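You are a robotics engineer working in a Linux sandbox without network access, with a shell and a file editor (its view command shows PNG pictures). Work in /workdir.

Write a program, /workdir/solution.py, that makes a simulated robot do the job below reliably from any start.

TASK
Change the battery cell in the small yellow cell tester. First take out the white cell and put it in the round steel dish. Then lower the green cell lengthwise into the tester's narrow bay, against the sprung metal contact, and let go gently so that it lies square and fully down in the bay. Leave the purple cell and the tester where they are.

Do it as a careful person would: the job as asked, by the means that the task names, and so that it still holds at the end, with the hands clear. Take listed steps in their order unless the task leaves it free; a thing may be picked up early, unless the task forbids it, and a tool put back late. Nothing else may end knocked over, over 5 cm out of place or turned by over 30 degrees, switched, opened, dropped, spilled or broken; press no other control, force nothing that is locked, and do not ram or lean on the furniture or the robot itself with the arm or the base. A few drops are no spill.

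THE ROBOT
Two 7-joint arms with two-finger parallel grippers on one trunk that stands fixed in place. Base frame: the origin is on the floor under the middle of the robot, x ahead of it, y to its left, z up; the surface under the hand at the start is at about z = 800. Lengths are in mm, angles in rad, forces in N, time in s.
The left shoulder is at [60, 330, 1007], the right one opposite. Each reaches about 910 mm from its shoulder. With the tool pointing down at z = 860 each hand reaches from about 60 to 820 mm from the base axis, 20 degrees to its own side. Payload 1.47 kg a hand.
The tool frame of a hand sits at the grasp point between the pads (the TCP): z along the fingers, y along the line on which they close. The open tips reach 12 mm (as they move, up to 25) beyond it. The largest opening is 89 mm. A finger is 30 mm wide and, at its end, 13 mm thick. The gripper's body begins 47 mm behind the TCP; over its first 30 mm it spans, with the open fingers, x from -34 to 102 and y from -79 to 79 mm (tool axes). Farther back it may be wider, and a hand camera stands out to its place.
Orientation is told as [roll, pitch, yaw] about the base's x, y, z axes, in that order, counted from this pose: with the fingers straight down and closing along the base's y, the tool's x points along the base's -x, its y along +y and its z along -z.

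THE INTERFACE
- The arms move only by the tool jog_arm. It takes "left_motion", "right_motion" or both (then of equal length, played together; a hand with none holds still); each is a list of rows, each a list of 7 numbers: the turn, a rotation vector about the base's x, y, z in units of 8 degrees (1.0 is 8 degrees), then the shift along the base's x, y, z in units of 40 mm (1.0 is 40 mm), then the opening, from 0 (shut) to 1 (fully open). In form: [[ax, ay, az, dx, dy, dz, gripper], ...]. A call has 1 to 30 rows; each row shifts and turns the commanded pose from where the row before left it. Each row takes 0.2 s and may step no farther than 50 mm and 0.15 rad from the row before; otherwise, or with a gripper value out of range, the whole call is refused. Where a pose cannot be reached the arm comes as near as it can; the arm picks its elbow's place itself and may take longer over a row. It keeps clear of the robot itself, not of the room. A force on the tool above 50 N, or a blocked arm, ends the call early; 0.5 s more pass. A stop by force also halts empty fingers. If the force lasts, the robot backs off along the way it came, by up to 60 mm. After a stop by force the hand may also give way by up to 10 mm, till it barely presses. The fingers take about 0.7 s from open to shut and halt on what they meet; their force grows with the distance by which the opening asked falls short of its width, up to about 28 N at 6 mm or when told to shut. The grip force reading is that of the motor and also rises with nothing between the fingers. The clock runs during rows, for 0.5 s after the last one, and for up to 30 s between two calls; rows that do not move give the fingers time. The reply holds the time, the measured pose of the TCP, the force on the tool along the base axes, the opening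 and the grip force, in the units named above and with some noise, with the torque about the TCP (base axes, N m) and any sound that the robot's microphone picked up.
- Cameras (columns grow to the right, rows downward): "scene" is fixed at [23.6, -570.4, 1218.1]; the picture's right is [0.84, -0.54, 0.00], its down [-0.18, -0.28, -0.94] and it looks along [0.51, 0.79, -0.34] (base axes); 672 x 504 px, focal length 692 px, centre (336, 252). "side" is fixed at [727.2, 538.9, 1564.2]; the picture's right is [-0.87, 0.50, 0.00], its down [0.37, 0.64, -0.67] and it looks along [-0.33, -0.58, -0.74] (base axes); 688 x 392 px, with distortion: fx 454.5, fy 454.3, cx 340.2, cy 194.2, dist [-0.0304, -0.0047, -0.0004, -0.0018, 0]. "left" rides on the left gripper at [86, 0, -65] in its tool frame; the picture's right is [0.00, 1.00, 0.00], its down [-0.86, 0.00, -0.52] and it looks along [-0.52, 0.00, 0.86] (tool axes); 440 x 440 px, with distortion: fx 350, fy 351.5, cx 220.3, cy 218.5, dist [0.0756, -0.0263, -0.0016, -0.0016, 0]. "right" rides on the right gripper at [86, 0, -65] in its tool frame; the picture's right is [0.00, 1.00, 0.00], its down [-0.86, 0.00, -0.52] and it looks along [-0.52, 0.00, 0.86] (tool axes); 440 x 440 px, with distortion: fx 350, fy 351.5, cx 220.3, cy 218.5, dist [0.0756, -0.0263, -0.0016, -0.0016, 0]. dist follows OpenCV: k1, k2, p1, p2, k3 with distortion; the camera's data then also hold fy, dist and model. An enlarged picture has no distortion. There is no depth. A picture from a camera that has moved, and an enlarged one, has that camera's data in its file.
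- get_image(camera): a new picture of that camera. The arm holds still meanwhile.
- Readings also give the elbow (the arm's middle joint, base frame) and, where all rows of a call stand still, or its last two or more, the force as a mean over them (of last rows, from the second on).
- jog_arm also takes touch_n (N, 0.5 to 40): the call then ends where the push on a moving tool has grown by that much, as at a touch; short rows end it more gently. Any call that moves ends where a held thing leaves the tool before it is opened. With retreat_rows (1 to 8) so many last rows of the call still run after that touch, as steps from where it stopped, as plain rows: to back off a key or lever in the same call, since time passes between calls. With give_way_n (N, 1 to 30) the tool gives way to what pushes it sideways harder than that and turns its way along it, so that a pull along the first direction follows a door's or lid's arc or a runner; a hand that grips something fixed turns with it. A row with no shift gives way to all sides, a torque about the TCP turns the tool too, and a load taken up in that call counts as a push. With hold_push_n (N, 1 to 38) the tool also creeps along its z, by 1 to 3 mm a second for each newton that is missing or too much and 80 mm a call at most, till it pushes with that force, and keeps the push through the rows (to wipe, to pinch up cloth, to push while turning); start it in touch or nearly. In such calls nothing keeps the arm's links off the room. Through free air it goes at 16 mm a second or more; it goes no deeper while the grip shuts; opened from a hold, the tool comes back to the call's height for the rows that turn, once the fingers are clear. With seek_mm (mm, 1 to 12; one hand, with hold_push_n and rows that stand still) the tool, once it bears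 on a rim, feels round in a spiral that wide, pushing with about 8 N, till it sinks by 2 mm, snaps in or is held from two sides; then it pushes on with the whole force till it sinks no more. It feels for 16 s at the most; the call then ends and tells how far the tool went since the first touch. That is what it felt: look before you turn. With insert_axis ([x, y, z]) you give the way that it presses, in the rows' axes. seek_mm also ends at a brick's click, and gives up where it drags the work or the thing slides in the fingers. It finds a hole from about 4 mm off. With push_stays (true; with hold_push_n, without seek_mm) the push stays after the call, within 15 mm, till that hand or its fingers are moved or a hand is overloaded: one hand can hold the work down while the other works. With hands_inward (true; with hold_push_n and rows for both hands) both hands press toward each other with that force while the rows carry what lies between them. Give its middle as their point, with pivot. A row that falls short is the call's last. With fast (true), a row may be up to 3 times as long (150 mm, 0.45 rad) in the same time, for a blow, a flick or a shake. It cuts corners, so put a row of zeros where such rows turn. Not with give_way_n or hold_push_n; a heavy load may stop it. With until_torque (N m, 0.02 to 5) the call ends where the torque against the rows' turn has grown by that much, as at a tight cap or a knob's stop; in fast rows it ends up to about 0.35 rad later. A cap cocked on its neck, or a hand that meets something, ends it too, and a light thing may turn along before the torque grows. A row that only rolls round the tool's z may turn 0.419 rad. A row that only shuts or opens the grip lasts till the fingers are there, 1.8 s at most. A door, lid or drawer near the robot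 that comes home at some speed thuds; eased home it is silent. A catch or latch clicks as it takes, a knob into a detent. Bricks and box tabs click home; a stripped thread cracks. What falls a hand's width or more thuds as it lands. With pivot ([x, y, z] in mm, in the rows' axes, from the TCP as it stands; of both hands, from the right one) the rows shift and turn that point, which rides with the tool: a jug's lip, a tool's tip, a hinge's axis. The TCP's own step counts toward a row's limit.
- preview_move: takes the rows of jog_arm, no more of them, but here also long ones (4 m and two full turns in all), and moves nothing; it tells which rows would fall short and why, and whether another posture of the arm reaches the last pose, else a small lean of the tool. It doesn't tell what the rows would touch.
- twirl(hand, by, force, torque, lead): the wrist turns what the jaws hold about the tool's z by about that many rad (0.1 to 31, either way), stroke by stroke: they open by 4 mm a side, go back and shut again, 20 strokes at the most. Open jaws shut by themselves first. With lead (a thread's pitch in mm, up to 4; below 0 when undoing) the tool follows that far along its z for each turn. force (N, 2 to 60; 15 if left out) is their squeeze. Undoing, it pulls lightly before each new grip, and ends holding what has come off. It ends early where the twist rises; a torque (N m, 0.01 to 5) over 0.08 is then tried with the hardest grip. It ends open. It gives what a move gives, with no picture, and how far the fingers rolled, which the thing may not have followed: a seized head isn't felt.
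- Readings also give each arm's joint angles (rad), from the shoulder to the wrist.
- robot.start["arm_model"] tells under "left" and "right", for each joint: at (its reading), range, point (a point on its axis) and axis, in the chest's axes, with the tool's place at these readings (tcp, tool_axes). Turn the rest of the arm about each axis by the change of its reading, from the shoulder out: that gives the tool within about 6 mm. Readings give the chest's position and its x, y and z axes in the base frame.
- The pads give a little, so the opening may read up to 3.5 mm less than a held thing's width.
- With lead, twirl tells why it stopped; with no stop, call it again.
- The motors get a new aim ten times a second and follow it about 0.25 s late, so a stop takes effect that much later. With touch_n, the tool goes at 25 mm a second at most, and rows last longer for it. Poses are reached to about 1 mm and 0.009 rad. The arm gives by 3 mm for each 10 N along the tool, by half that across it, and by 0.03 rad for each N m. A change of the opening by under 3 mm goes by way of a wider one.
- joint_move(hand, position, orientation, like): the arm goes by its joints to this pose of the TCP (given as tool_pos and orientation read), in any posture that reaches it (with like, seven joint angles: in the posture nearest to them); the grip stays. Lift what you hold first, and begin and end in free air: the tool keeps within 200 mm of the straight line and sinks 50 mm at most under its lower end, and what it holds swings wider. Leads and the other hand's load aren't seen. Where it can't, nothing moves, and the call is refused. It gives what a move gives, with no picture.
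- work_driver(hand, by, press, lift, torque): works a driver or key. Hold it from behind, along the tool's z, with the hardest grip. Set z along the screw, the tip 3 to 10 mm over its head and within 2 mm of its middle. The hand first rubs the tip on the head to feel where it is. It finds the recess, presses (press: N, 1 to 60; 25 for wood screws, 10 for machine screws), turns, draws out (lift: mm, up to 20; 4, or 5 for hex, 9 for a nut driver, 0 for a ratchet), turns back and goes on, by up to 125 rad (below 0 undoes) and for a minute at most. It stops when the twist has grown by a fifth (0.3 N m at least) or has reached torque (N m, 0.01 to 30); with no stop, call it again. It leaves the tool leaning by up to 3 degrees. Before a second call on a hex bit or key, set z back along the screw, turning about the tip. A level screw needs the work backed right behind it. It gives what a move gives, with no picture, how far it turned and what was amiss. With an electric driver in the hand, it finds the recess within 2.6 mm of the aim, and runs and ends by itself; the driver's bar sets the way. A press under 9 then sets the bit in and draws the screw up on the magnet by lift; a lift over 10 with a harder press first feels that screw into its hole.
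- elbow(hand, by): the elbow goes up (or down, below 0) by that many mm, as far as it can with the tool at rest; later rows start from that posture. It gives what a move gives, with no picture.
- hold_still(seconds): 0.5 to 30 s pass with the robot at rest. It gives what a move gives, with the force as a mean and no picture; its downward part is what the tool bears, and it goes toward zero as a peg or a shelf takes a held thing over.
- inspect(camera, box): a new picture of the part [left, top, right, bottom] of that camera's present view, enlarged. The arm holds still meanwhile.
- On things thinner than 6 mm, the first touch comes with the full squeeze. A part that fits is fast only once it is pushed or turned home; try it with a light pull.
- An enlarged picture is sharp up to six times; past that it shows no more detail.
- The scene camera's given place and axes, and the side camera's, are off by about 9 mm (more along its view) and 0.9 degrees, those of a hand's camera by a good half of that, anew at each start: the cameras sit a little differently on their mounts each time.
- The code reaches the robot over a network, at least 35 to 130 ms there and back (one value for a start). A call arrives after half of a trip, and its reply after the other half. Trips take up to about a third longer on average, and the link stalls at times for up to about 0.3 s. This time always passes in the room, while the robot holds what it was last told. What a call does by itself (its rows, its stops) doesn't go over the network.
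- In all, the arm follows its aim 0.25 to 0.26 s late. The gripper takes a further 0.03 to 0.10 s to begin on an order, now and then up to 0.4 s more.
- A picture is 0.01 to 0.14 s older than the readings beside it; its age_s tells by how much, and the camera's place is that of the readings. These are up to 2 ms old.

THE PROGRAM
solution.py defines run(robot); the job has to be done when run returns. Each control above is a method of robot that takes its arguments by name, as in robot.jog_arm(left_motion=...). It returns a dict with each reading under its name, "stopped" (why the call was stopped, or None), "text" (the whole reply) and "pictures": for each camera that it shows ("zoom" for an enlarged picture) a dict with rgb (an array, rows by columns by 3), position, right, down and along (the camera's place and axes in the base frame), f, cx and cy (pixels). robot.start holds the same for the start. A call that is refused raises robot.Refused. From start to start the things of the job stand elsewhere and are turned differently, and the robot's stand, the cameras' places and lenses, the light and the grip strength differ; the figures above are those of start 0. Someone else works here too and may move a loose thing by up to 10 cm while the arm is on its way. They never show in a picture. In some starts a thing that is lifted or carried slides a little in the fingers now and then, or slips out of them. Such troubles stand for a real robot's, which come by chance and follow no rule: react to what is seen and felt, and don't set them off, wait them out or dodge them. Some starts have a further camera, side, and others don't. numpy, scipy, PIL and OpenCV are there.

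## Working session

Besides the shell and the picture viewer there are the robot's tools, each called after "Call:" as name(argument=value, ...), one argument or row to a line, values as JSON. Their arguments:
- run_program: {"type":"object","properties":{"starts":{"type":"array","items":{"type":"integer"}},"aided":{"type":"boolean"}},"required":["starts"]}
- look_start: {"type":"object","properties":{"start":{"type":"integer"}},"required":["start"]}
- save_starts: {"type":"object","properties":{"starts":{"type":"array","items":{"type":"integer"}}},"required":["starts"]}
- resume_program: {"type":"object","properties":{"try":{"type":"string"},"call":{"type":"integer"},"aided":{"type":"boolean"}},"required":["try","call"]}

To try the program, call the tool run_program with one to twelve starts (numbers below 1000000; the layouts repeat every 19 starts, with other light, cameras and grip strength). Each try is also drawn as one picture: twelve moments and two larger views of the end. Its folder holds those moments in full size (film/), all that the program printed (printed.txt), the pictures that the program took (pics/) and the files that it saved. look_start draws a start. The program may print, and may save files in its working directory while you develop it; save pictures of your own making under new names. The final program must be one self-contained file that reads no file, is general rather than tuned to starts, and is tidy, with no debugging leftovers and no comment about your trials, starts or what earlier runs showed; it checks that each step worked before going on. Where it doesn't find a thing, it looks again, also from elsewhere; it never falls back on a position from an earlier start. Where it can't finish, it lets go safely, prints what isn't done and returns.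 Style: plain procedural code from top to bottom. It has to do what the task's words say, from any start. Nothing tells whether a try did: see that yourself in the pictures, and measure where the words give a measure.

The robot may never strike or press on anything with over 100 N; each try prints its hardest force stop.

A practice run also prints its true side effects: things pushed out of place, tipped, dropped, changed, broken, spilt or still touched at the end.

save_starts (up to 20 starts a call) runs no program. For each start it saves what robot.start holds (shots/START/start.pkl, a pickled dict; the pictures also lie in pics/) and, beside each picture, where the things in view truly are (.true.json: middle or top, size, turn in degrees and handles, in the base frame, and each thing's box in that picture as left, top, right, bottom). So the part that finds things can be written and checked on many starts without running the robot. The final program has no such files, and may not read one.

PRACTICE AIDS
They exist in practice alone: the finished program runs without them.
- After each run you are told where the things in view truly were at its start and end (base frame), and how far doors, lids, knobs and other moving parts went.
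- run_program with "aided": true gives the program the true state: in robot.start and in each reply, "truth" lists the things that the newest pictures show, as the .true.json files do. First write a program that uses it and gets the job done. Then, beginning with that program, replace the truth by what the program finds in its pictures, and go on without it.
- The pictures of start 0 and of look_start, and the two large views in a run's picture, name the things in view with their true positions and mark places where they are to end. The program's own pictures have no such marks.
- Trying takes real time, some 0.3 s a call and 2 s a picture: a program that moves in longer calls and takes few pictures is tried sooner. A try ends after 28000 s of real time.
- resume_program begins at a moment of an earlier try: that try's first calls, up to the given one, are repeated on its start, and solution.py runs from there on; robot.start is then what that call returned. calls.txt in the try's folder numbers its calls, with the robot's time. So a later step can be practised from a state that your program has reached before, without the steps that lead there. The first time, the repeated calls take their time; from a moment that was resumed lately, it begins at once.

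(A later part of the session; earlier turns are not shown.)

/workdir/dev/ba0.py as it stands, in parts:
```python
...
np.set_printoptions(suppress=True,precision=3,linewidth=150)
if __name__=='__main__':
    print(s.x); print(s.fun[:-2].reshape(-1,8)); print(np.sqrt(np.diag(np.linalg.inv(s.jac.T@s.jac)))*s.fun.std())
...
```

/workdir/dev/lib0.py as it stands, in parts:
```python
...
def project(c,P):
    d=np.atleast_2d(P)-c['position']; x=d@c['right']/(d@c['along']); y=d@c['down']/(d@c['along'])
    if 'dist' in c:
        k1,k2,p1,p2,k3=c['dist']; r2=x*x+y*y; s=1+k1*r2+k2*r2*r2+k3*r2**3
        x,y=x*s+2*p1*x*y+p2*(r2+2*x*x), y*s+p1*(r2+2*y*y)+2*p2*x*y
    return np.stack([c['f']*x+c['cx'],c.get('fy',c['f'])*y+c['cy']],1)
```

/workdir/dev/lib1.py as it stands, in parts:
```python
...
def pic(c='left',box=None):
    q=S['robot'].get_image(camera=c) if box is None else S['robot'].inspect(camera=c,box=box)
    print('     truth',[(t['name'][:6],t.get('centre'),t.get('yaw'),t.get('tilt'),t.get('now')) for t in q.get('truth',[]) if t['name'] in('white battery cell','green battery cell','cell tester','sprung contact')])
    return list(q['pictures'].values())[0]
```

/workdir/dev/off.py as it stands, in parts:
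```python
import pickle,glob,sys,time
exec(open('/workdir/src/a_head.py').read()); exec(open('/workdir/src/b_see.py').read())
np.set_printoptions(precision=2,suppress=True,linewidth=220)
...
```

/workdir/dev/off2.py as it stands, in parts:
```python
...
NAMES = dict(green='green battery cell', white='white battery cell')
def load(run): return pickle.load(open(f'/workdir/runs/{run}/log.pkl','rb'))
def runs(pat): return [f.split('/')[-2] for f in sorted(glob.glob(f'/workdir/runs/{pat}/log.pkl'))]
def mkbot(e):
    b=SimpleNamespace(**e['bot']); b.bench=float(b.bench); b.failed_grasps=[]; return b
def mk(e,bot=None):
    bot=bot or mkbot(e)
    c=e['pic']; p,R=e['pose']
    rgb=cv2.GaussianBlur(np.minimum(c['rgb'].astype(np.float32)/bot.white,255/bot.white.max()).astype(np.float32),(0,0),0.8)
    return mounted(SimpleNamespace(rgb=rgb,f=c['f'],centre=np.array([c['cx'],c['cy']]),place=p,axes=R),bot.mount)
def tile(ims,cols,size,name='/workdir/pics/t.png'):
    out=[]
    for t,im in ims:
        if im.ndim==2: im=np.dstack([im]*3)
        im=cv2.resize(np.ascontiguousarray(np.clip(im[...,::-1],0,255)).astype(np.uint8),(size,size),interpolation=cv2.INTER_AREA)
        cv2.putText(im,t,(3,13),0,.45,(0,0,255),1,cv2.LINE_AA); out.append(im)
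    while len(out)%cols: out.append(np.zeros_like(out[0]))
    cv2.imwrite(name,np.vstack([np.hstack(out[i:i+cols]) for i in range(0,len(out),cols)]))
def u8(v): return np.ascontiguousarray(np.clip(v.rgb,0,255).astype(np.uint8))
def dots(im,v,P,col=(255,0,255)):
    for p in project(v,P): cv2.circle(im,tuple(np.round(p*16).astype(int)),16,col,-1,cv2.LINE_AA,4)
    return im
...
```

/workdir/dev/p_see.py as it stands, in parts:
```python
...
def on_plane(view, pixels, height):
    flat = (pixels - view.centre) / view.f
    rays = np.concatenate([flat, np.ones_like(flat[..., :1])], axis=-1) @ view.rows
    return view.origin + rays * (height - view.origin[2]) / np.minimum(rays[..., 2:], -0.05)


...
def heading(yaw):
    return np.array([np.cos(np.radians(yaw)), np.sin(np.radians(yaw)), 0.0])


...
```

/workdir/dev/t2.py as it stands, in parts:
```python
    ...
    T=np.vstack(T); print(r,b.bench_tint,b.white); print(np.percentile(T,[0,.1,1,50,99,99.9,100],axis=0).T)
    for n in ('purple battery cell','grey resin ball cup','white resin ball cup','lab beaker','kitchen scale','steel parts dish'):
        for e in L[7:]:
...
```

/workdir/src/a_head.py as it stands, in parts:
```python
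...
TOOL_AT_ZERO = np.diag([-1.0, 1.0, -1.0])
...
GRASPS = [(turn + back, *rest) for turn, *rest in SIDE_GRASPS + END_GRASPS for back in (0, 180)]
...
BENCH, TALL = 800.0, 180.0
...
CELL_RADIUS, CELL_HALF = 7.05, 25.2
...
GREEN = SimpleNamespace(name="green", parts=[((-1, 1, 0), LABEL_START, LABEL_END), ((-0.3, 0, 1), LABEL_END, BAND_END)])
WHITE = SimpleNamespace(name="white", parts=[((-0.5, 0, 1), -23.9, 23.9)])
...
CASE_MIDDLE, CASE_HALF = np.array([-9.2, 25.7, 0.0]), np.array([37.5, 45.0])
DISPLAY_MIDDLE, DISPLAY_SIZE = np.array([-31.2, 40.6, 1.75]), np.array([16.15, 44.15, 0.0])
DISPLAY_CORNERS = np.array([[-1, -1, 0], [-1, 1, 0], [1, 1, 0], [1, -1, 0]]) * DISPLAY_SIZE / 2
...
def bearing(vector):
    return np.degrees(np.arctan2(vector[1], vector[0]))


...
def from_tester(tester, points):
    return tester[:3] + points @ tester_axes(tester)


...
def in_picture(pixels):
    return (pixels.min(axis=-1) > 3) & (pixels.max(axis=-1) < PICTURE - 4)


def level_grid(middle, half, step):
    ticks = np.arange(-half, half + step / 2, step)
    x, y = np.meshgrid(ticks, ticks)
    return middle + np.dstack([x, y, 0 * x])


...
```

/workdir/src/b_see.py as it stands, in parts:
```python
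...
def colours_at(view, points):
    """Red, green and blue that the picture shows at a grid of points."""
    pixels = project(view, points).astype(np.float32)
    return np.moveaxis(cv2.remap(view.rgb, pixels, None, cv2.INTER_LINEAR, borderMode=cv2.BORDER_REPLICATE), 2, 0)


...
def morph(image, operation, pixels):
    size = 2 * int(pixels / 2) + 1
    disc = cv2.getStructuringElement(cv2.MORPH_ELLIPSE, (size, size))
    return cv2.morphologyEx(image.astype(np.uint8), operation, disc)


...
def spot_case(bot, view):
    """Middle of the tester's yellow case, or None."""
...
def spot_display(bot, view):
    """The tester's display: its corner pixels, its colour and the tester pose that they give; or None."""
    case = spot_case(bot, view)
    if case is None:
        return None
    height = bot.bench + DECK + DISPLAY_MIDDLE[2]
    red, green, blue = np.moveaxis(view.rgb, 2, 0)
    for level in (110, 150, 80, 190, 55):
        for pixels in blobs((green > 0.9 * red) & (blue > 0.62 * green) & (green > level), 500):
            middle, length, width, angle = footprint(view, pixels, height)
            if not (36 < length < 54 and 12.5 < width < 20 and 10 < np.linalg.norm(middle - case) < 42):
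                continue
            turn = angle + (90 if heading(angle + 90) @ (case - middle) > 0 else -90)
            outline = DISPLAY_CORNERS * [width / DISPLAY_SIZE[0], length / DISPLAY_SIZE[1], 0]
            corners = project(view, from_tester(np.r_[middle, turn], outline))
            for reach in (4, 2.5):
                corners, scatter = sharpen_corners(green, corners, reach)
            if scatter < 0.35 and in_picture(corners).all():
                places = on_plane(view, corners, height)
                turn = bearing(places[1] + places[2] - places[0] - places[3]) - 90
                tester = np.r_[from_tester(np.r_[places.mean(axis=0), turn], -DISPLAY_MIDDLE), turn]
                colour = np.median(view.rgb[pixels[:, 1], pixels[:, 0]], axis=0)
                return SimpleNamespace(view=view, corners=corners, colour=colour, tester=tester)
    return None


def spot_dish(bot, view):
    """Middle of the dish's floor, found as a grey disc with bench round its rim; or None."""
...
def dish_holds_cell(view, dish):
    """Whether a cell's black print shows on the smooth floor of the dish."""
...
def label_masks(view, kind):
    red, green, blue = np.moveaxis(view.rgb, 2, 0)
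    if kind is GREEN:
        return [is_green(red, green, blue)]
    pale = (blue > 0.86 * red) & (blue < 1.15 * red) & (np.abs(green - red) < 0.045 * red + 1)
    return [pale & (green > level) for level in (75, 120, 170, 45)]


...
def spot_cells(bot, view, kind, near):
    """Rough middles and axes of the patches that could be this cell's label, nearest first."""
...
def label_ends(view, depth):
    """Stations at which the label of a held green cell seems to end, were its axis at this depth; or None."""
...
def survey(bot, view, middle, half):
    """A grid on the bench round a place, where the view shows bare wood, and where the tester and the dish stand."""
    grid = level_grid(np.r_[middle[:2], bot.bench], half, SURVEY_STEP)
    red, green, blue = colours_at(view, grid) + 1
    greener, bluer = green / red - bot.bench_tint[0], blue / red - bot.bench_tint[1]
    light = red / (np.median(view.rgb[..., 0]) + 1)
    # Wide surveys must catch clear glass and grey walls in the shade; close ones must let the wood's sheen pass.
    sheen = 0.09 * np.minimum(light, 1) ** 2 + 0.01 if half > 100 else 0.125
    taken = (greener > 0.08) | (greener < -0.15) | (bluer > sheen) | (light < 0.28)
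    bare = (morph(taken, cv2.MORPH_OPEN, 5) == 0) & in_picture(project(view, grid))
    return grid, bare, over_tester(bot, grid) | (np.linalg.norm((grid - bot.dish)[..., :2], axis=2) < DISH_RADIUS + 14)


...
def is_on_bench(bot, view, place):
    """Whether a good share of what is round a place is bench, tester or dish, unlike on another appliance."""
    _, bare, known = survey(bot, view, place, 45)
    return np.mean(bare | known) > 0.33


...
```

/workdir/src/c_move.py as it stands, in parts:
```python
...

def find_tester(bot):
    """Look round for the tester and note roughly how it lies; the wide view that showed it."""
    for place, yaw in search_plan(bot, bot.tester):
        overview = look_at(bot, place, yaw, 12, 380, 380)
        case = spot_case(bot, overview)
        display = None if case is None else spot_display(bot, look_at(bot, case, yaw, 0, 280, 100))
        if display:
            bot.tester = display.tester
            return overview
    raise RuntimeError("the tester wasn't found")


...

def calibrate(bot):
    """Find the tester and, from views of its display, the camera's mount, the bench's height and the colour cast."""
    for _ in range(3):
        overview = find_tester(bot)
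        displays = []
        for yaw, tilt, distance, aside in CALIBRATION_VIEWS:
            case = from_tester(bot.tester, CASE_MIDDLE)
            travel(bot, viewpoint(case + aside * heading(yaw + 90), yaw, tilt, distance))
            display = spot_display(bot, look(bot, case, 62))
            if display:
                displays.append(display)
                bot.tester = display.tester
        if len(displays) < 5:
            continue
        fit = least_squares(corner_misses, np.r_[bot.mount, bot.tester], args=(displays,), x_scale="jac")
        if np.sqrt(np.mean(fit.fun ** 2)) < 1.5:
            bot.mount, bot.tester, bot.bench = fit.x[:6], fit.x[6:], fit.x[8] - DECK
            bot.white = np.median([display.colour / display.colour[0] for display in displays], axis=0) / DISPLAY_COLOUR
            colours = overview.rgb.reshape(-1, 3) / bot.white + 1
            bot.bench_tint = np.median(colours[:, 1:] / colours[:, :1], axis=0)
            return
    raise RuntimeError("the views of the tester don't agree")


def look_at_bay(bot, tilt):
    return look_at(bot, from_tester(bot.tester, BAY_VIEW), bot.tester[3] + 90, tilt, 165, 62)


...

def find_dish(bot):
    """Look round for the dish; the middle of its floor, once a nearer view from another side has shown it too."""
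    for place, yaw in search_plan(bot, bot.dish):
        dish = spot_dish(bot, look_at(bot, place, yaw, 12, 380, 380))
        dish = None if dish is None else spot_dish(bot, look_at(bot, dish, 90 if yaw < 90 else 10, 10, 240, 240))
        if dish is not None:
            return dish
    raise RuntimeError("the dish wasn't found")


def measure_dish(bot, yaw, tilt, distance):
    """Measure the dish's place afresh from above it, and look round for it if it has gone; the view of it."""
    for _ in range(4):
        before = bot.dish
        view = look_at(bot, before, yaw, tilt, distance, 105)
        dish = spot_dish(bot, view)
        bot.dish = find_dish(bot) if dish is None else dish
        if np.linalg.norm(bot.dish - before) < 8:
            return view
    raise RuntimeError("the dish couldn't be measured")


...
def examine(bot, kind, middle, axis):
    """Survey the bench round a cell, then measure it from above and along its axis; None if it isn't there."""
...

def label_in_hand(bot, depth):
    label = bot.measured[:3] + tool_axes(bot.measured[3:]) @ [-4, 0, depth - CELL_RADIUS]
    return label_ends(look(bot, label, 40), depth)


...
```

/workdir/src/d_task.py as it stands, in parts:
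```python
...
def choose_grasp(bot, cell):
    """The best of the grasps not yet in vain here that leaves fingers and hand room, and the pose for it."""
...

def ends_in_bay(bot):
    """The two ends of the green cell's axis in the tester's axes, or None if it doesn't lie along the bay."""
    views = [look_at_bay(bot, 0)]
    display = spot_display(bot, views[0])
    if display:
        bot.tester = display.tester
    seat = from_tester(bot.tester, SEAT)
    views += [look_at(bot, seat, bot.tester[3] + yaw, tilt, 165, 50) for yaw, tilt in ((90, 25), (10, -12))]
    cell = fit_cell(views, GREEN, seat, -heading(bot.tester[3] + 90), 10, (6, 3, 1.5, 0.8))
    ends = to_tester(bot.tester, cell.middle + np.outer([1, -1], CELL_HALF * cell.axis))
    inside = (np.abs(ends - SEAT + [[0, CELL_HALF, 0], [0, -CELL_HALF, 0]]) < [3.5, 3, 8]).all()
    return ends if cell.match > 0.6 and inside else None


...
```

View /workdir/pics/t.png

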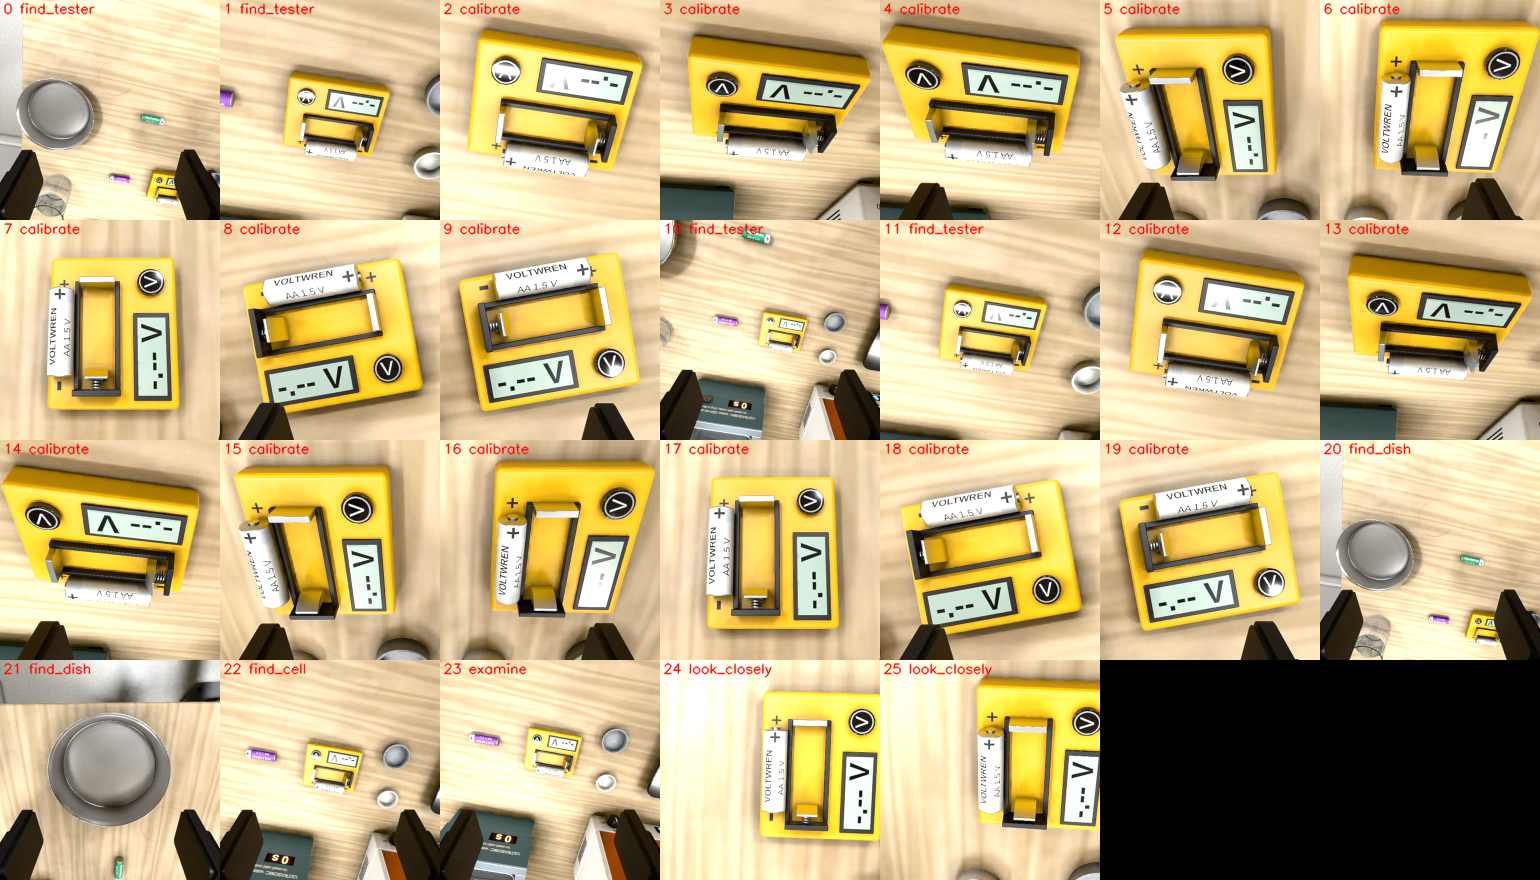

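```bash
cd /workdir && cat > dev/t23.py <<'E'
exec(open('/workdir/dev/off2.py').read())
L=load('039_start1115')
for rng in (range(2,10),range(12,20)):
    ds=[]
    for i in rng:
        bot=mkbot(L[i]); d=spot_display(bot,mk(L[i],bot)); print(i,None if d is None else (d.tester,d.colour))
        if d: ds.append(d)
    fit=least_squares(corner_misses,np.r_[np.zeros(6),ds[-1].tester],args=(ds,),x_scale='jac'); print('rms',np.sqrt(np.mean(fit.fun**2)),np.abs(fit.fun).reshape(-1,8).max(1))
ims=[]
for run,idx in (('039_start1115',(22,23,24)),('039_start1073',(19,20,21))):
  L=load(run)
  for i in idx:
    e=L[i]; bot=mkbot(e); v=mk(e,bot); print(run,i,e['tag'],bot.white,bot.bench_tint)
    half=180 if e['tag']!='look_closely' else 54
    g,bare,known=survey(bot,v,e['target'],half)
    im=u8(v); P=g[~(bare|known)]; P=P[in_picture(project(v,P))]; dots(im,v,P[::3]); ims+=[(f'{i} {e["tag"]}',e['pic']['rgb']),('',im)]
tile(ims,6,260)
E
python dev/t23.py
```

```text
2 (array([722.32, 193.79, 816.  ,   0.47]), array([246.6 , 254.48, 252.42], dtype=float32))
3 (array([724.5 , 194.14, 816.  ,   0.44]), array([200.19, 221.52, 203.96], dtype=float32))
4 (array([724.23, 194.77, 816.  ,   0.3 ]), array([219.6 , 242.95, 224.73], dtype=float32))
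5 (array([719.54, 197.65, 816.  ,   0.42]), array([226.26, 249.68, 231.17], dtype=float32))
6 (array([721.76, 197.32, 816.  ,   0.48]), array([253.94, 254.46, 253.61], dtype=float32))
7 (array([721.  , 196.55, 816.  ,   0.21]), array([217.93, 240.91, 222.84], dtype=float32))
8 (array([717.25, 193.24, 816.  ,   0.19]), array([202.9 , 223.88, 206.22], dtype=float32))
9 (array([717.68, 196.23, 816.  ,   0.04]), array([220.45, 244.16, 225.81], dtype=float32))
rms 1.5813185297958092 [5.41 1.15 1.47 1.37 1.35 0.5  1.36 0.52]
12 (array([723.22, 193.78, 816.  ,   0.23]), array([233.27, 252.32, 240.02], dtype=float32))
13 (array([724.4 , 194.16, 816.  ,   0.4 ]), array([197.93, 219.11, 201.66], dtype=float32))
14 (array([724.25, 194.87, 816.  ,   0.36]), array([227.51, 251.41, 232.95], dtype=float32))
15 (array([719.2 , 197.27, 816.  ,   0.44]), array([232.94, 254.22, 237.97], dtype=float32))
16 (array([722.03, 197.37, 816.  ,   0.54]), array([246.22, 254.08, 245.23], dtype=float32))
17 (array([721.33, 196.35, 816.  ,   0.25]), array([215.39, 238.18, 220.31], dtype=float32))
18 (array([717.11, 193.01, 816.  ,   0.12]), array([207.96, 229.36, 211.31], dtype=float32))
19 (array([717.73, 196.41, 816.  ,   0.05]), array([224.67, 248.85, 230.48], dtype=float32))
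rms 1.2509977748001229 [5.17 0.98 0.68 0.99 0.96 1.56 0.87 0.72]
039_start1115 22 find_cell [1.   1.02 1.01] [0.87 0.71]
039_start1115 23 examine [1.   1.02 1.01] [0.87 0.71]
039_start1115 24 look_closely [1.   1.02 1.01] [0.87 0.71]
039_start1073 19 examine [1.   1.01 0.95] [0.86 0.7 ]
039_start1073 20 look_closely [1.   1.01 0.95] [0.86 0.7 ]
039_start1073 21 find_cell [1.   1.01 0.95] [0.86 0.7 ]
```

View /workdir/pics/t.png

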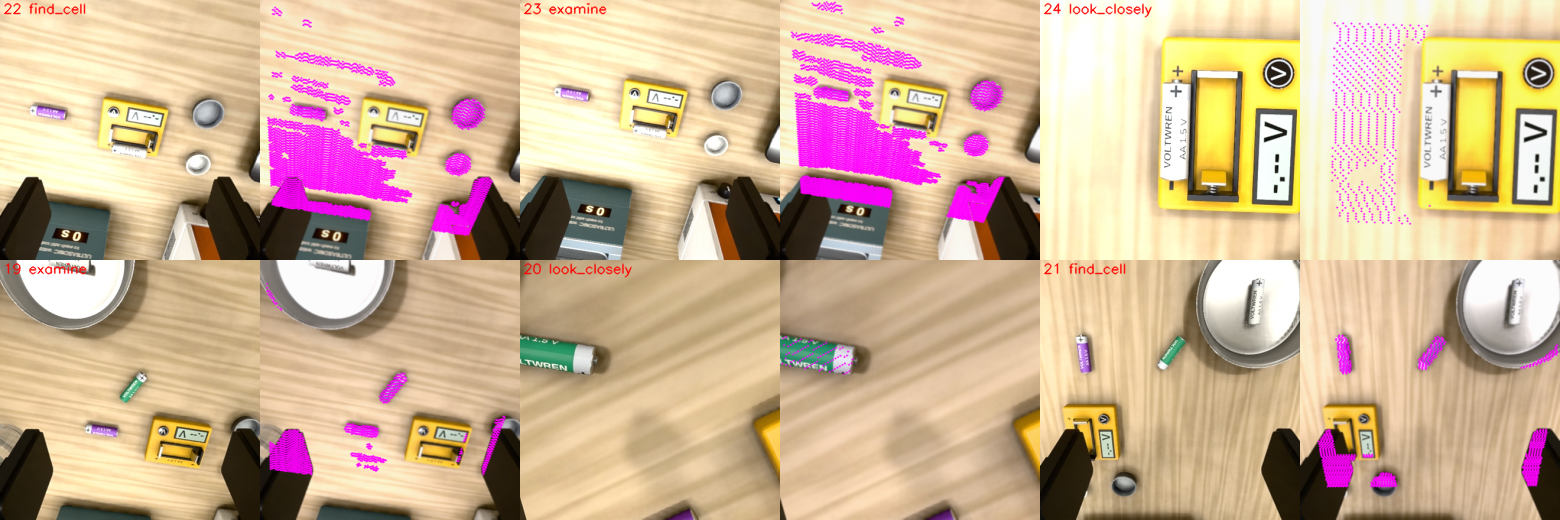

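```bash
cd /workdir && cat > dev/t24.py <<'E'
exec(open('/workdir/dev/off2.py').read())
for run,idx in (('039_start1115',(22,23,24)),('039_start1073',(12,13,14))):
  L=load(run)
  for i in idx:
    e=L[i]; bot=mkbot(e); v=mk(e,bot)
    T=from_tester(bot.tester,CASE_MIDDLE)
    g=level_grid(np.r_[T[:2],800],200,1.0); rel=g-T
    ok=in_picture(project(v,g))&(((rel[...,0]>55)&(rel[...,0]<95)&(rel[...,1]>-100)&(rel[...,1]<50))|((rel[...,0]<-60)&(rel[...,1]>-60)&(rel[...,1]<30)))
    r,gr,b=(colours_at(v,g)+1)[:,ok]
    print(run,i,e['tag'],'ceil',255/bot.white.max(),bot.bench_tint,'median red',np.median(v.rgb[...,0]))
    for lo in (180,200,220,230,240,244,247,249,251):
        m=(r>=lo)&(r<lo+(20 if lo<220 else 10 if lo<240 else 3))
        if m.sum()>20: print('   ',lo,m.sum(),'greener',np.percentile(gr[m]/r[m]-bot.bench_tint[0],[50,95]),'bluer',np.percentile(b[m]/r[m]-bot.bench_tint[1],[50,95]))
E
python dev/t24.py
```

```text
039_start1115 22 find_cell ceil 249.46059541693268 [0.87 0.71] median red 237.80447
    220 268 greener [-0.02 -0.01] bluer [-0.03 -0.02]
    230 1778 greener [-0.01 -0.  ] bluer [-0.02 -0.  ]
    240 609 greener [-0.  0.] bluer [-0.01  0.01]
    244 720 greener [-0.    0.01] bluer [-0.01  0.02]
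    247 1182 greener [0.   0.02] bluer [0.   0.02]
    249 10344 greener [0.08 0.13] bluer [0.08 0.2 ]
039_start1115 23 examine ceil 249.46059541693268 [0.87 0.71] median red 241.1506
    230 369 greener [-0.01 -0.01] bluer [-0.03 -0.02]
    240 225 greener [-0.01 -0.  ] bluer [-0.02 -0.01]
    244 392 greener [-0.01  0.  ] bluer [-0.02 -0.  ]
    247 767 greener [-0.    0.02] bluer [-0.01  0.01]
    249 11336 greener [0.1  0.13] bluer [0.1  0.22]
039_start1115 24 look_closely ceil 249.46059541693268 [0.87 0.71] median red 249.4606
    249 4397 greener [0.13 0.13] bluer [0.17 0.29]
039_start1073 12 find_cell ceil 252.91859008956837 [0.86 0.7 ] median red 217.98769
    180 33 greener [-0.01 -0.01] bluer [-0.03 -0.02]
    200 2741 greener [-0.  0.] bluer [-0.02  0.  ]
    220 1672 greener [0.   0.01] bluer [0.   0.02]
    230 2557 greener [0.   0.01] bluer [0.01 0.03]
    240 739 greener [0.01 0.01] bluer [0.02 0.03]
    244 704 greener [0.01 0.01] bluer [0.02 0.04]
    247 682 greener [0.01 0.02] bluer [0.03 0.04]
    249 720 greener [0.01 0.02] bluer [0.03 0.04]
    251 4346 greener [0.06 0.1 ] bluer [0.07 0.12]
039_start1073 13 examine ceil 252.91859008956837 [0.86 0.7 ] median red 206.9332
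    180 215 greener [-0.01 -0.01] bluer [-0.02 -0.02]
    200 2510 greener [-0.    0.01] bluer [-0.01  0.01]
    220 2309 greener [0.   0.01] bluer [0.01 0.03]
    230 2455 greener [0.01 0.01] bluer [0.02 0.04]
    240 531 greener [0.01 0.01] bluer [0.03 0.04]
    244 268 greener [0.01 0.01] bluer [0.02 0.03]
    247 468 greener [0.01 0.02] bluer [0.02 0.03]
    249 599 greener [0.01 0.02] bluer [0.02 0.04]
    251 3046 greener [0.04 0.07] bluer [0.06 0.1 ]
039_start1073 14 look_closely ceil 252.91859008956837 [0.86 0.7 ] median red 238.84067
    220 107 greener [-0.  0.] bluer [-0.    0.01]
    230 390 greener [-0.    0.01] bluer [0.   0.02]
    240 266 greener [0.   0.01] bluer [0.   0.02]
    244 254 greener [0.   0.01] bluer [0.01 0.02]
    247 219 greener [0.   0.01] bluer [0.01 0.03]
    249 203 greener [0.   0.01] bluer [0.01 0.02]
    251 3171 greener [0.06 0.12] bluer [0.07 0.15]
```

```bash
cd /workdir && cat > dev/audit.py <<'E'
"""Replay the vision stages of logged runs under altered exposure and colour; print what breaks."""
exec(open('/workdir/dev/off2.py').read())
from multiprocessing import Pool
cv2.setNumThreads(1)
Q=[]
def look(bot,target,half):
    if not Q: raise RuntimeError('out of pictures')
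    e=Q.pop(0); bot.measured=np.r_[e['pose'][0],Rotation.from_matrix(e['pose'][1]@TOOL_AT_ZERO).as_euler('xyz',degrees=True)]
    return mk(e,bot)
def travel(*a,**k): return True
def altered(L,gain,blur=0):
    out=[]
    for e in L:
        e=dict(e); c=dict(e['pic']); im=c['rgb'].astype(np.float32); top=im>=253
        im=np.where(top,np.maximum(im*gain,255*(np.min(gain)>=1)),im*gain)
        if blur: im=cv2.GaussianBlur(im.astype(np.float32),(0,0),blur)
        c['rgb']=np.clip(im,0,255).astype(np.uint8); e['pic']=c; out.append(e)
    return out
def audit(job):
    run,target,cast,blur=job
    L=load(run); b0=np.median(L[0]['pic']['rgb'][...,0])
    L=altered(L,np.array(cast)*(target/b0 if target else 1),blur); bad=[]; M={}
    tags=[e['tag'] for e in L]
    bot=SimpleNamespace(mount=np.zeros(6),white=np.ones(3),bench=BENCH,tester=None,dish=None,failed_grasps=[],last_place={})
    Q[:]=[e for e in L if e['tag'] in('find_tester','calibrate')]
    try: calibrate(bot)
    except RuntimeError as x: return job,[f'CAL {x}'],M
    ref=mkbot(L[tags.index('find_dish')]); M['cal']=np.abs(bot.tester-ref.tester).max()
    if M['cal']>.5: bad.append(f'cal off {bot.tester-ref.tester}')
    for i,e in enumerate(L):
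        t=e['tag']; T=e['truth']
        if t in('find_tester','calibrate'): continue
        was=mkbot(e); bot.tester=was.tester
        if was.dish.ndim: bot.dish=was.dish
        v=mk(e,bot); nxt=tags[i+1] if i+1<len(L) else ''
        pos=lambda k:np.array(T[NAMES[k.name]]['centre'],float) if NAMES[k.name] in T else np.full(3,1e4)
        if t in('find_dish','measure_dish') and 'steel parts dish' in T:
            d=np.array(T['steel parts dish']['centre'],float)
            if np.hypot(*(project(v,d)-220))<150:
                s=spot_dish(bot,v)
                if s is None or np.hypot(*(s-d)[:2])>5: bad.append(f'{i} dish {None if s is None else (s-d)[:2]}')
            if t=='measure_dish' and e['width']>50:
                has=np.hypot(*(pos(WHITE)-d)[:2])<55
                if dish_holds_cell(v,bot.dish)!=has: bad.append(f'{i} holds!={has}')
        if t=='find_cell' and nxt=='examine':
            for k in (WHITE,GREEN):
                if np.linalg.norm(pos(k)-L[i+1]['target'])<10:
                    g=[m for m,a in spot_cells(bot,v,k,e['target'])[:5] if np.linalg.norm(m-pos(k))<12 and is_on_bench(bot,v,m)]
                    if not g: bad.append(f'{i} spot {k.name}')
        if t=='examine' and tags[i+1:i+3]==['look_closely']*2:
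            for k in (WHITE,GREEN):
                if np.linalg.norm(pos(k)-e['target'])<10:
                    Q[:]=L[i:i+3]; c=examine(bot,k,e['target'],heading(T[NAMES[k.name]]['yaw']))
                    tt=L[i+2]['truth'].get(NAMES[k.name])
                    if c is None: bad.append(f'{i} examine {k.name} None'); continue
                    err=c.middle-tt['centre']; M['match']=min(M.get('match',1),c.match)
                    if np.abs(err).max()>1.5 or not c.level: bad.append(f'{i} examine {k.name} {err} {c.level}')
                    try:
                        g,p=choose_grasp(bot,c)
                        if g!=GRASPS[0] or abs(p[4])>12: bad.append(f'{i} grasp {k.name} {g} {p[4]:.0f}')
                    except RuntimeError as x: bad.append(f'{i} NO GRASP {k.name}')
        if t=='label_in_hand':
            a,b=label_ends(v,23.),label_ends(mk(load.cache[i]) if 0 else v,23.)
            if a is None or abs(np.ptp(a)-38.9)>1.5: bad.append(f'{i} label {a}')
        if t=='look_at_bay':
            d=spot_display(bot,v)
            tt=T.get('cell tester')
            if d is None: bad.append(f'{i} display None')
            elif np.abs(from_tester(d.tester,CASE_MIDDLE)-tt['centre'])[:2].max()>1.3: bad.append(f'{i} display off {from_tester(d.tester,CASE_MIDDLE)-tt["centre"]}')
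            if nxt=='ends_in_bay':
                Q[:]=L[i:i+3]; r=ends_in_bay(bot)
                if r is None or np.abs(r[:,2]-CELL_RADIUS).max()>.6: bad.append(f'{i} seat {None if r is None else r[:,2]-CELL_RADIUS}')
    return job,bad,M
if __name__=='__main__':
    R=sum((runs(p) for p in sys.argv[1].split(',')),[])
    jobs=[(r,*c) for c in eval(sys.argv[2]) for r in R]
    for job,bad,M in Pool(2).imap(audit,jobs):
        print(job,{k:round(float(x),2) for k,x in M.items()},'; '.join(bad),flush=True)
E
python - <<'E'
p='/workdir/src/b_see.py'
s=open(p).read()
old="""    bare = (morph(taken, cv2.MORPH_OPEN, 5) == 0) & in_picture(project(view, grid))
"""
new="""    washed_out = red > 250 / bot.white.max()
    bare = (morph(taken & ~washed_out, cv2.MORPH_OPEN, 5) == 0) & in_picture(project(view, grid))
"""
assert old in s
open(p,'w').write(s.replace(old,new))
E
python - <<'E'
import pickle,glob,numpy as np
for f in sorted(glob.glob('/workdir/runs/0[23][89]*/log.pkl')):
    L=pickle.load(open(f,'rb')); print(f.split('/')[-2],np.median(L[0]['pic']['rgb'].reshape(-1,3),axis=0),end='; ')
E
time python dev/audit.py '039*' '[(0,(1,1,1),0),(250,(1,1,1),0)]'
```

```text
028_start114 [184. 164. 131.]; 028_start116 [160. 140. 108.]; 028_start36 [148. 128.  99.]; 028_start37 [171. 146. 113.]; 028_start38 [197. 172. 131.]; 028_start39 [140. 127. 107.]; 028_start40 [159. 138. 112.]; 028_start9 [183. 158. 124.]; 029_start28 [190. 167. 135.]; 029_start36 [148. 128.  99.]; 029_start9 [183. 158. 124.]; 039_start1032 [158. 152. 125.]; 039_start1069 [174. 134.  98.]; 039_start1073 [203. 177. 136.]; 039_start1096 [170. 147. 115.]; 039_start1114 [158. 117.  86.]; 039_start1115 [249. 224. 184.]; 039_start139 [166. 143. 107.]; ('039_start1032', 0, (1, 1, 1), 0) {'cal': 0.0, 'match': 0.98}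 
('039_start1069', 0, (1, 1, 1), 0) {'cal': 0.0, 'match': 0.89} 
('039_start1073', 0, (1, 1, 1), 0) {'cal': 0.0, 'match': 0.88} 
('039_start1096', 0, (1, 1, 1), 0) {'cal': 0.0, 'match': 0.92} 25 seat [ 0.78 -0.03]
('039_start1114', 0, (1, 1, 1), 0) {'cal': 0.0, 'match': 0.96} 
('039_start1115', 0, (1, 1, 1), 0) {'cal': 0.0, 'match': 0.99} 
('039_start139', 0, (1, 1, 1), 0) {'cal': 0.0, 'match': 0.78} 
('039_start1032', 250, (1, 1, 1), 0) {'cal': 0.02, 'match': 0.96} 
('039_start1069', 250, (1, 1, 1), 0) {'cal': 0.0, 'match': 0.91} 
('039_start1073', 250, (1, 1, 1), 0) {} CAL out of pictures
('039_start1096', 250, (1, 1, 1), 0) {'cal': 0.02, 'match': 0.92} 12 spot white; 25 seat [ 0.96 -0.02]
('039_start1114', 250, (1, 1, 1), 0) {'cal': 0.01, 'match': 0.95} 
('039_start1115', 250, (1, 1, 1), 0) {'cal': 0.0, 'match': 0.99} 
('039_start139', 250, (1, 1, 1), 0) {'cal': 0.03, 'match': 0.78} 
real	0m22.144s
user	0m39.212s
sys	0m1.110s
```

```bash
cd /workdir && cat > dev/t25.py <<'E'
exec(open('/workdir/dev/audit.py').read().split("if __name__")[0])
ims=[]
for run,tg,idx in (('039_start1115',0,(2,12)),('039_start1073',250,(1,2,6))):
    L=load(run); L=altered(L,np.ones(3)*(tg/np.median(L[0]['pic']['rgb'][...,0]) if tg else 1))
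    if tg:
        for i in range(10):
            bot=mkbot(L[i]); v=mk(L[i],bot); d=spot_display(bot,v); print(i,spot_case(bot,v),None if d is None else d.tester)
    for i in idx:
        bot=mkbot(L[i]); v=mk(L[i],bot); d=spot_display(bot,v); im=u8(v)
        if d:
            cv2.polylines(im,[np.round(d.corners*16).astype(int)],True,(255,0,255),1,cv2.LINE_AA,4)
            c=d.corners.mean(0).astype(int); im=im[max(0,c[1]-110):c[1]+110,max(0,c[0]-110):c[0]+110]
        ims.append((f'{run} {i}',im))
L=load('039_start1096'); L=altered(L,np.ones(3)*250/170); bot=mkbot(L[12]); v=mk(L[12],bot)
ims.append(('1096',u8(v)))
for m in label_masks(v,WHITE)[::2]: ims.append(('mask',m*255))
tile(ims,4,390)
E
python dev/t25.py
```

```text
0 [651.38 124.71 816.  ] [666.19 100.49 816.     0.15]
1 [652.25 123.51 816.  ] [665.3   98.12 816.     0.27]
2 [652.38 123.36 816.  ] [664.31  96.98 816.     0.42]
3 [643.9 122.1 816. ] [663.14  96.97 816.     0.35]
4 [647.91 123.58 816.  ] [664.33  97.46 816.     0.33]
5 [655.4  114.56 816.  ] [665.01  91.54 816.     0.33]
6 [656.58 113.31 816.  ] [664.16  90.77 816.     0.46]
7 [655.98 118.38 816.  ] [664.74  91.63 816.     0.23]
8 [660.07 116.06 816.  ] [671.26  91.61 816.     0.25]
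9 [662.03 114.91 816.  ] [670.95  88.81 816.     0.09]
```

View /workdir/pics/t.png

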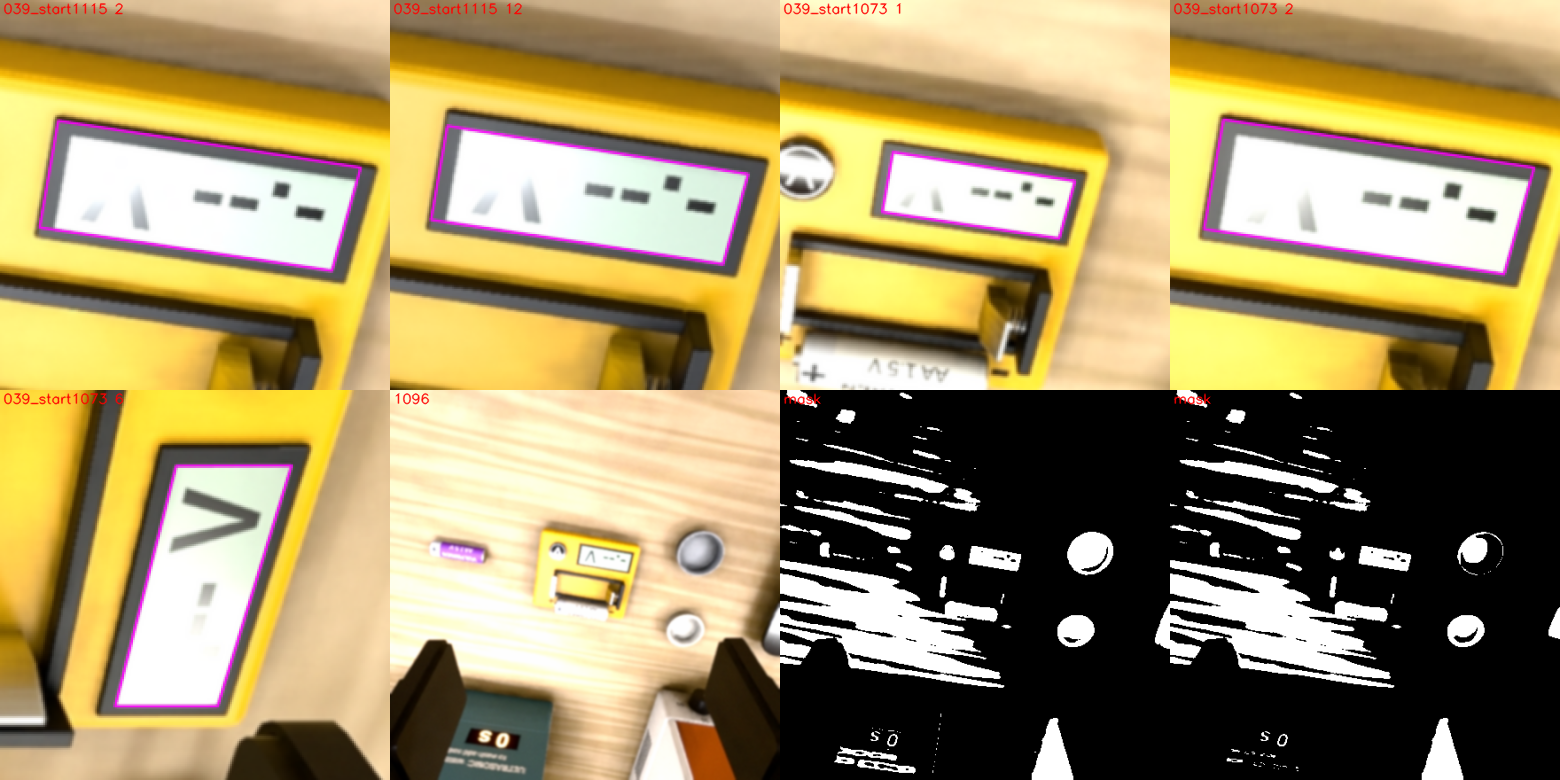

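```bash
cd /workdir && python - <<'E'
p='/workdir/src/b_see.py'
s=open(p).read()
s=s.replace("for level in (110, 150, 80, 190, 55):","for level in (190, 150, 110, 80, 55):")
old="""            if scatter < 0.35 and in_picture(corners).all():
                places = on_plane(view, corners, height)
                turn = bearing(places[1] + places[2] - places[0] - places[3]) - 90
"""
new="""            places = on_plane(view, corners, height)
            across, along = np.sign(DISPLAY_CORNERS[:, :2]).T @ places
            stretch = np.linalg.norm(along) / np.linalg.norm(across) * DISPLAY_SIZE[0] / DISPLAY_SIZE[1]
            if scatter < 0.35 and abs(stretch - 1) < 0.035 and in_picture(corners).all():
                turn = bearing(along) - 90
"""
assert old in s
s=s.replace(old,new)
old="""    pale = (blue > 0.86 * red) & (blue < 1.15 * red) & (np.abs(green - red) < 0.045 * red + 1)
    return [pale & (green > level) for level in (75, 120, 170, 45)]
"""
new="""    pale = (blue > 0.86 * red) & (blue < 1.15 * red) & (np.abs(green - red) < 0.045 * red + 1)
    return [pale & (green > level) for level in (75, 120, 170, 45)] + [pale & (blue > 0.96 * red) & (green > 120)]
"""
assert old in s
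s=s.replace(old,new)
open(p,'w').write(s)
E
cat > dev/t26.py <<'E'
exec(open('/workdir/dev/off2.py').read())
out=[]
for run in runs('039*')+runs('028*')+runs('021*')+runs('016*'):
    for i,e in enumerate(load(run)):
        if e['tag'] in('calibrate','look_at_bay') or (e['tag']=='find_tester' and e['pic']['f']>400):
            bot=mkbot(e); v=mk(e,bot); d=spot_display(bot,v)
            if d is None: print('none',run,i,e['tag']); continue
            a,b=np.sign(DISPLAY_CORNERS[:, :2]).T @ on_plane(v,d.corners,bot.bench+17.75)
            out.append(np.linalg.norm(b)/np.linalg.norm(a)*DISPLAY_SIZE[0]/DISPLAY_SIZE[1])
np.set_printoptions(precision=3); o=np.sort(out); print(len(o),o[:6],np.median(o),o[-6:])
E
python dev/t26.py; time python dev/audit.py '039*,028*' '[(0,(1,1,1),0),(250,(1,1,1),0),(280,(1,1,1),0),(105,(1,1,1),0)]' | awk '{ if ($0 !~ /} *$/) print; else n++ } END {print n" clean"}'
```

```text
none 028_start116 6 calibrate
none 028_start116 8 calibrate
none 028_start38 8 calibrate
289 [0.985 0.988 0.988 0.989 0.989 0.99 ] 0.9993336140990511 [1.01  1.01  1.01  1.011 1.012 1.019]
('039_start1096', 0, (1, 1, 1), 0) {'cal': 0.0, 'match': 0.92} 25 seat [ 0.78 -0.03]
('028_start37', 0, (1, 1, 1), 0) {'cal': 0.0, 'match': 0.97} 25 seat [0.7  0.22]
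('028_start39', 0, (1, 1, 1), 0) {'cal': 0.0, 'match': 0.95} 19 grasp green (270, 11, 60, 20.0) 0; 23 grasp green (180, 12, 22, 23.0) 0
('028_start40', 0, (1, 1, 1), 0) {'cal': 0.0, 'match': 0.97} 25 seat [0.79 0.35]; 28 seat [0.63 0.14]
('028_start9', 0, (1, 1, 1), 0) {'cal': 0.0, 'match': 0.8} 19 grasp white (0, 12, 22, 23.0) 0; 25 grasp white (0, 12, 22, 23.0) 0
('039_start1096', 250, (1, 1, 1), 0) {'cal': 0.02, 'match': 0.92} 25 seat [ 0.96 -0.01]
('028_start36', 250, (1, 1, 1), 0) {'cal': 0.01, 'match': 0.86} 39 grasp green (180, 12, 22, 23.0) 0
('028_start37', 250, (1, 1, 1), 0) {'cal': 0.02, 'match': 0.98} 25 seat [0.73 0.17]
('028_start39', 250, (1, 1, 1), 0) {'cal': 0.02, 'match': 0.9} 19 grasp green (90, 0, 60, 20.0) 0; 23 grasp green (270, 11, 60, 20.0) 0
('028_start40', 250, (1, 1, 1), 0) {'cal': 0.02, 'match': 0.95} 25 seat [0.71 0.11]
('028_start9', 250, (1, 1, 1), 0) {'cal': 0.01, 'match': 0.79} 19 grasp white (0, 12, 22, 23.0) 0; 25 grasp white (0, 12, 22, 23.0) 0
('039_start1032', 280, (1, 1, 1), 0) {'cal': 0.04, 'match': 0.95} 16 dish None
('039_start1069', 280, (1, 1, 1), 0) {'cal': 0.0, 'match': 1.0} 22 examine white None
('039_start1073', 280, (1, 1, 1), 0) {'cal': 0.01, 'match': 0.89} 16 dish None; 22 grasp green (180, 24, 22, 23.0) 0
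('039_start1096', 280, (1, 1, 1), 0) {'cal': 0.05, 'match': 0.91} 10 dish None; 11 dish None; 16 dish None; 17 dish None; 19 grasp green (270, 11, 60, 20.0) 0; 25 seat [ 1.08 -0.12]; 28 seat [ 0.71 -0.33]
('039_start1114', 280, (1, 1, 1), 0) {'cal': 0.02, 'match': 0.95} 19 dish None; 22 grasp green (180, 12, 22, 23.0) 0
('039_start1115', 280, (1, 1, 1), 0) {'cal': 0.19, 'match': 0.99} 21 dish None
('039_start139', 280, (1, 1, 1), 0) {'cal': 0.02, 'match': 0.79} 10 dish None; 11 dish None; 16 dish None; 17 dish None; 23 grasp green (90, 0, 60, 20.0) 0
('028_start116', 280, (1, 1, 1), 0) {'cal': 0.03, 'match': 0.95} 10 dish None; 11 dish None; 16 dish None; 19 grasp green (270, 6, 60, 20.0) 0
('028_start36', 280, (1, 1, 1), 0) {'cal': 0.02, 'match': 0.9} 11 dish None; 16 dish None; 17 dish None; 26 dish None; 29 grasp green (0, 0, 22, 23.0) 0; 34 grasp green (0, 0, 22, 23.0) 0; 39 grasp green (90, 0, 60, 20.0) 0
('028_start37', 280, (1, 1, 1), 0) {'cal': 0.02, 'match': 0.97} 16 dish None; 25 seat [0.74 0.1 ]
('028_start38', 280, (1, 1, 1), 0) {'cal': 0.03, 'match': 0.99} 16 dish None
('028_start39', 280, (1, 1, 1), 0) {'cal': 0.03, 'match': 0.88} 11 dish None; 12 spot white; 16 dish None; 19 grasp green (90, 0, 60, 20.0) 0; 23 grasp green (180, 24, 22, 23.0) 0
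('028_start40', 280, (1, 1, 1), 0) {'cal': 0.03, 'match': 0.94} 11 dish None; 16 dish None; 25 seat [0.77 0.05]; 28 seat [ 0.66 -0.1 ]
('028_start9', 280, (1, 1, 1), 0) {'cal': 0.01, 'match': 0.81} 19 grasp white (0, 0, 22, 23.0) 0; 25 grasp white (0, 12, 22, 23.0) 0; 41 grasp green (0, 12, 22, 23.0) 0
('039_start1096', 105, (1, 1, 1), 0) {'cal': 0.0, 'match': 0.93} 25 seat [ 0.81 -0.04]
('039_start1115', 105, (1, 1, 1), 0) {'cal': 0.2, 'match': 0.98} 23 grasp white (270, 6, 60, 20.0) -23
('028_start37', 105, (1, 1, 1), 0) {'cal': 0.01, 'match': 0.97} 25 seat [0.69 0.22]
('028_start39', 105, (1, 1, 1), 0) {'cal': 0.0, 'match': 0.95} 19 grasp green (270, 11, 60, 20.0) 0; 23 grasp green (180, 12, 22, 23.0) 0
('028_start40', 105, (1, 1, 1), 0) {'cal': 0.0, 'match': 0.98} 25 seat [0.8  0.34]; 28 seat [0.63 0.15]
('028_start9', 105, (1, 1, 1), 0) {'cal': 0.0, 'match': 0.78} 19 grasp white (0, 12, 22, 23.0) 0; 25 grasp white (0, 12, 22, 23.0) 0
29 clean
real	1m37.429s
user	3m5.388s
sys	0m1.989s
```

```bash
cd /workdir && python - <<'E'
p='/workdir/src/c_move.py'
s=open(p).read()
old="""            colours = overview.rgb.reshape(-1, 3) / bot.white + 1
"""
new="""            colours = overview.rgb[overview.rgb.max(axis=2) < 250] / bot.white + 1
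"""
assert old in s
open(p,'w').write(s.replace(old,new))
E
F='{ gsub(/[0-9]+ seat \[ ?0\.[6-8][^]]*\];?/,""); if ($0 !~ /} *$/) print; else n++ } END {print n" clean"}'
echo "$F" > dev/f.awk
python dev/audit.py '039*,028_start11*,028_start3[678],028_start40' '[(280,(1,1,1),0),(0,(1,.87,.8),0),(0,(.88,1,1.08),0),(0,(1,1,.82),0),(0,(.95,.95,1.15),0),(0,(1,1,1),1.6)]' | awk -f dev/f.awk
```

```text
('039_start1069', 280, (1, 1, 1), 0) {'cal': 0.0, 'match': 1.0} 13 dish None; 14 dish None; 19 dish None; 20 dish None; 22 examine white None; 25 dish None; 26 dish None
('039_start1073', 280, (1, 1, 1), 0) {'cal': 0.01, 'match': 0.89} 11 dish None; 16 dish None; 17 dish None
('039_start1096', 280, (1, 1, 1), 0) {'cal': 0.05, 'match': 0.91} 10 dish None; 25 seat [ 1.08 -0.12]; 
('039_start1114', 280, (1, 1, 1), 0) {'cal': 0.02, 'match': 0.95} 13 dish None; 14 dish None; 19 dish None; 20 dish None
('039_start139', 280, (1, 1, 1), 0) {'cal': 0.02, 'match': 0.79} 10 dish None
('028_start114', 280, (1, 1, 1), 0) {'cal': 0.01, 'match': 0.97} 11 dish None; 16 dish None; 17 dish None; 27 dish None; 28 dish None
('028_start36', 280, (1, 1, 1), 0) {'cal': 0.02, 'match': 0.9} 16 dish None; 27 dish None
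('028_start37', 280, (1, 1, 1), 0) {'cal': 0.02, 'match': 0.97} 17 dish None; 
('028_start38', 280, (1, 1, 1), 0) {'cal': 0.03, 'match': 0.99} 11 dish None; 16 dish None; 17 dish None
('028_start40', 280, (1, 1, 1), 0) {'cal': 0.03, 'match': 0.94} 16 dish None; 17 dish None;  
('039_start1069', 0, (1, 0.87, 0.8), 0) {} CAL out of pictures
('039_start1073', 0, (1, 0.87, 0.8), 0) {} CAL out of pictures
('039_start1114', 0, (1, 0.87, 0.8), 0) {} CAL out of pictures
('028_start37', 0, (1, 0.87, 0.8), 0) {} CAL out of pictures
('039_start1069', 0, (1, 1, 0.82), 0) {} CAL out of pictures
('039_start1114', 0, (1, 1, 0.82), 0) {} CAL out of pictures
('039_start139', 0, (1, 1, 0.82), 0) {} CAL out of pictures
('028_start36', 0, (1, 1, 0.82), 0) {} CAL out of pictures
('028_start37', 0, (1, 1, 0.82), 0) {} CAL out of pictures
('028_start116', 0, (1, 1, 1), 1.6) {'cal': 0.12, 'match': 0.97} 17 holds!=True
('028_start37', 0, (1, 1, 1), 1.6) {'cal': 0.02, 'match': 0.97} 17 holds!=True; 
('028_start40', 0, (1, 1, 1), 1.6) {'cal': 0.03, 'match': 0.98} 17 holds!=True;  
56 clean
```

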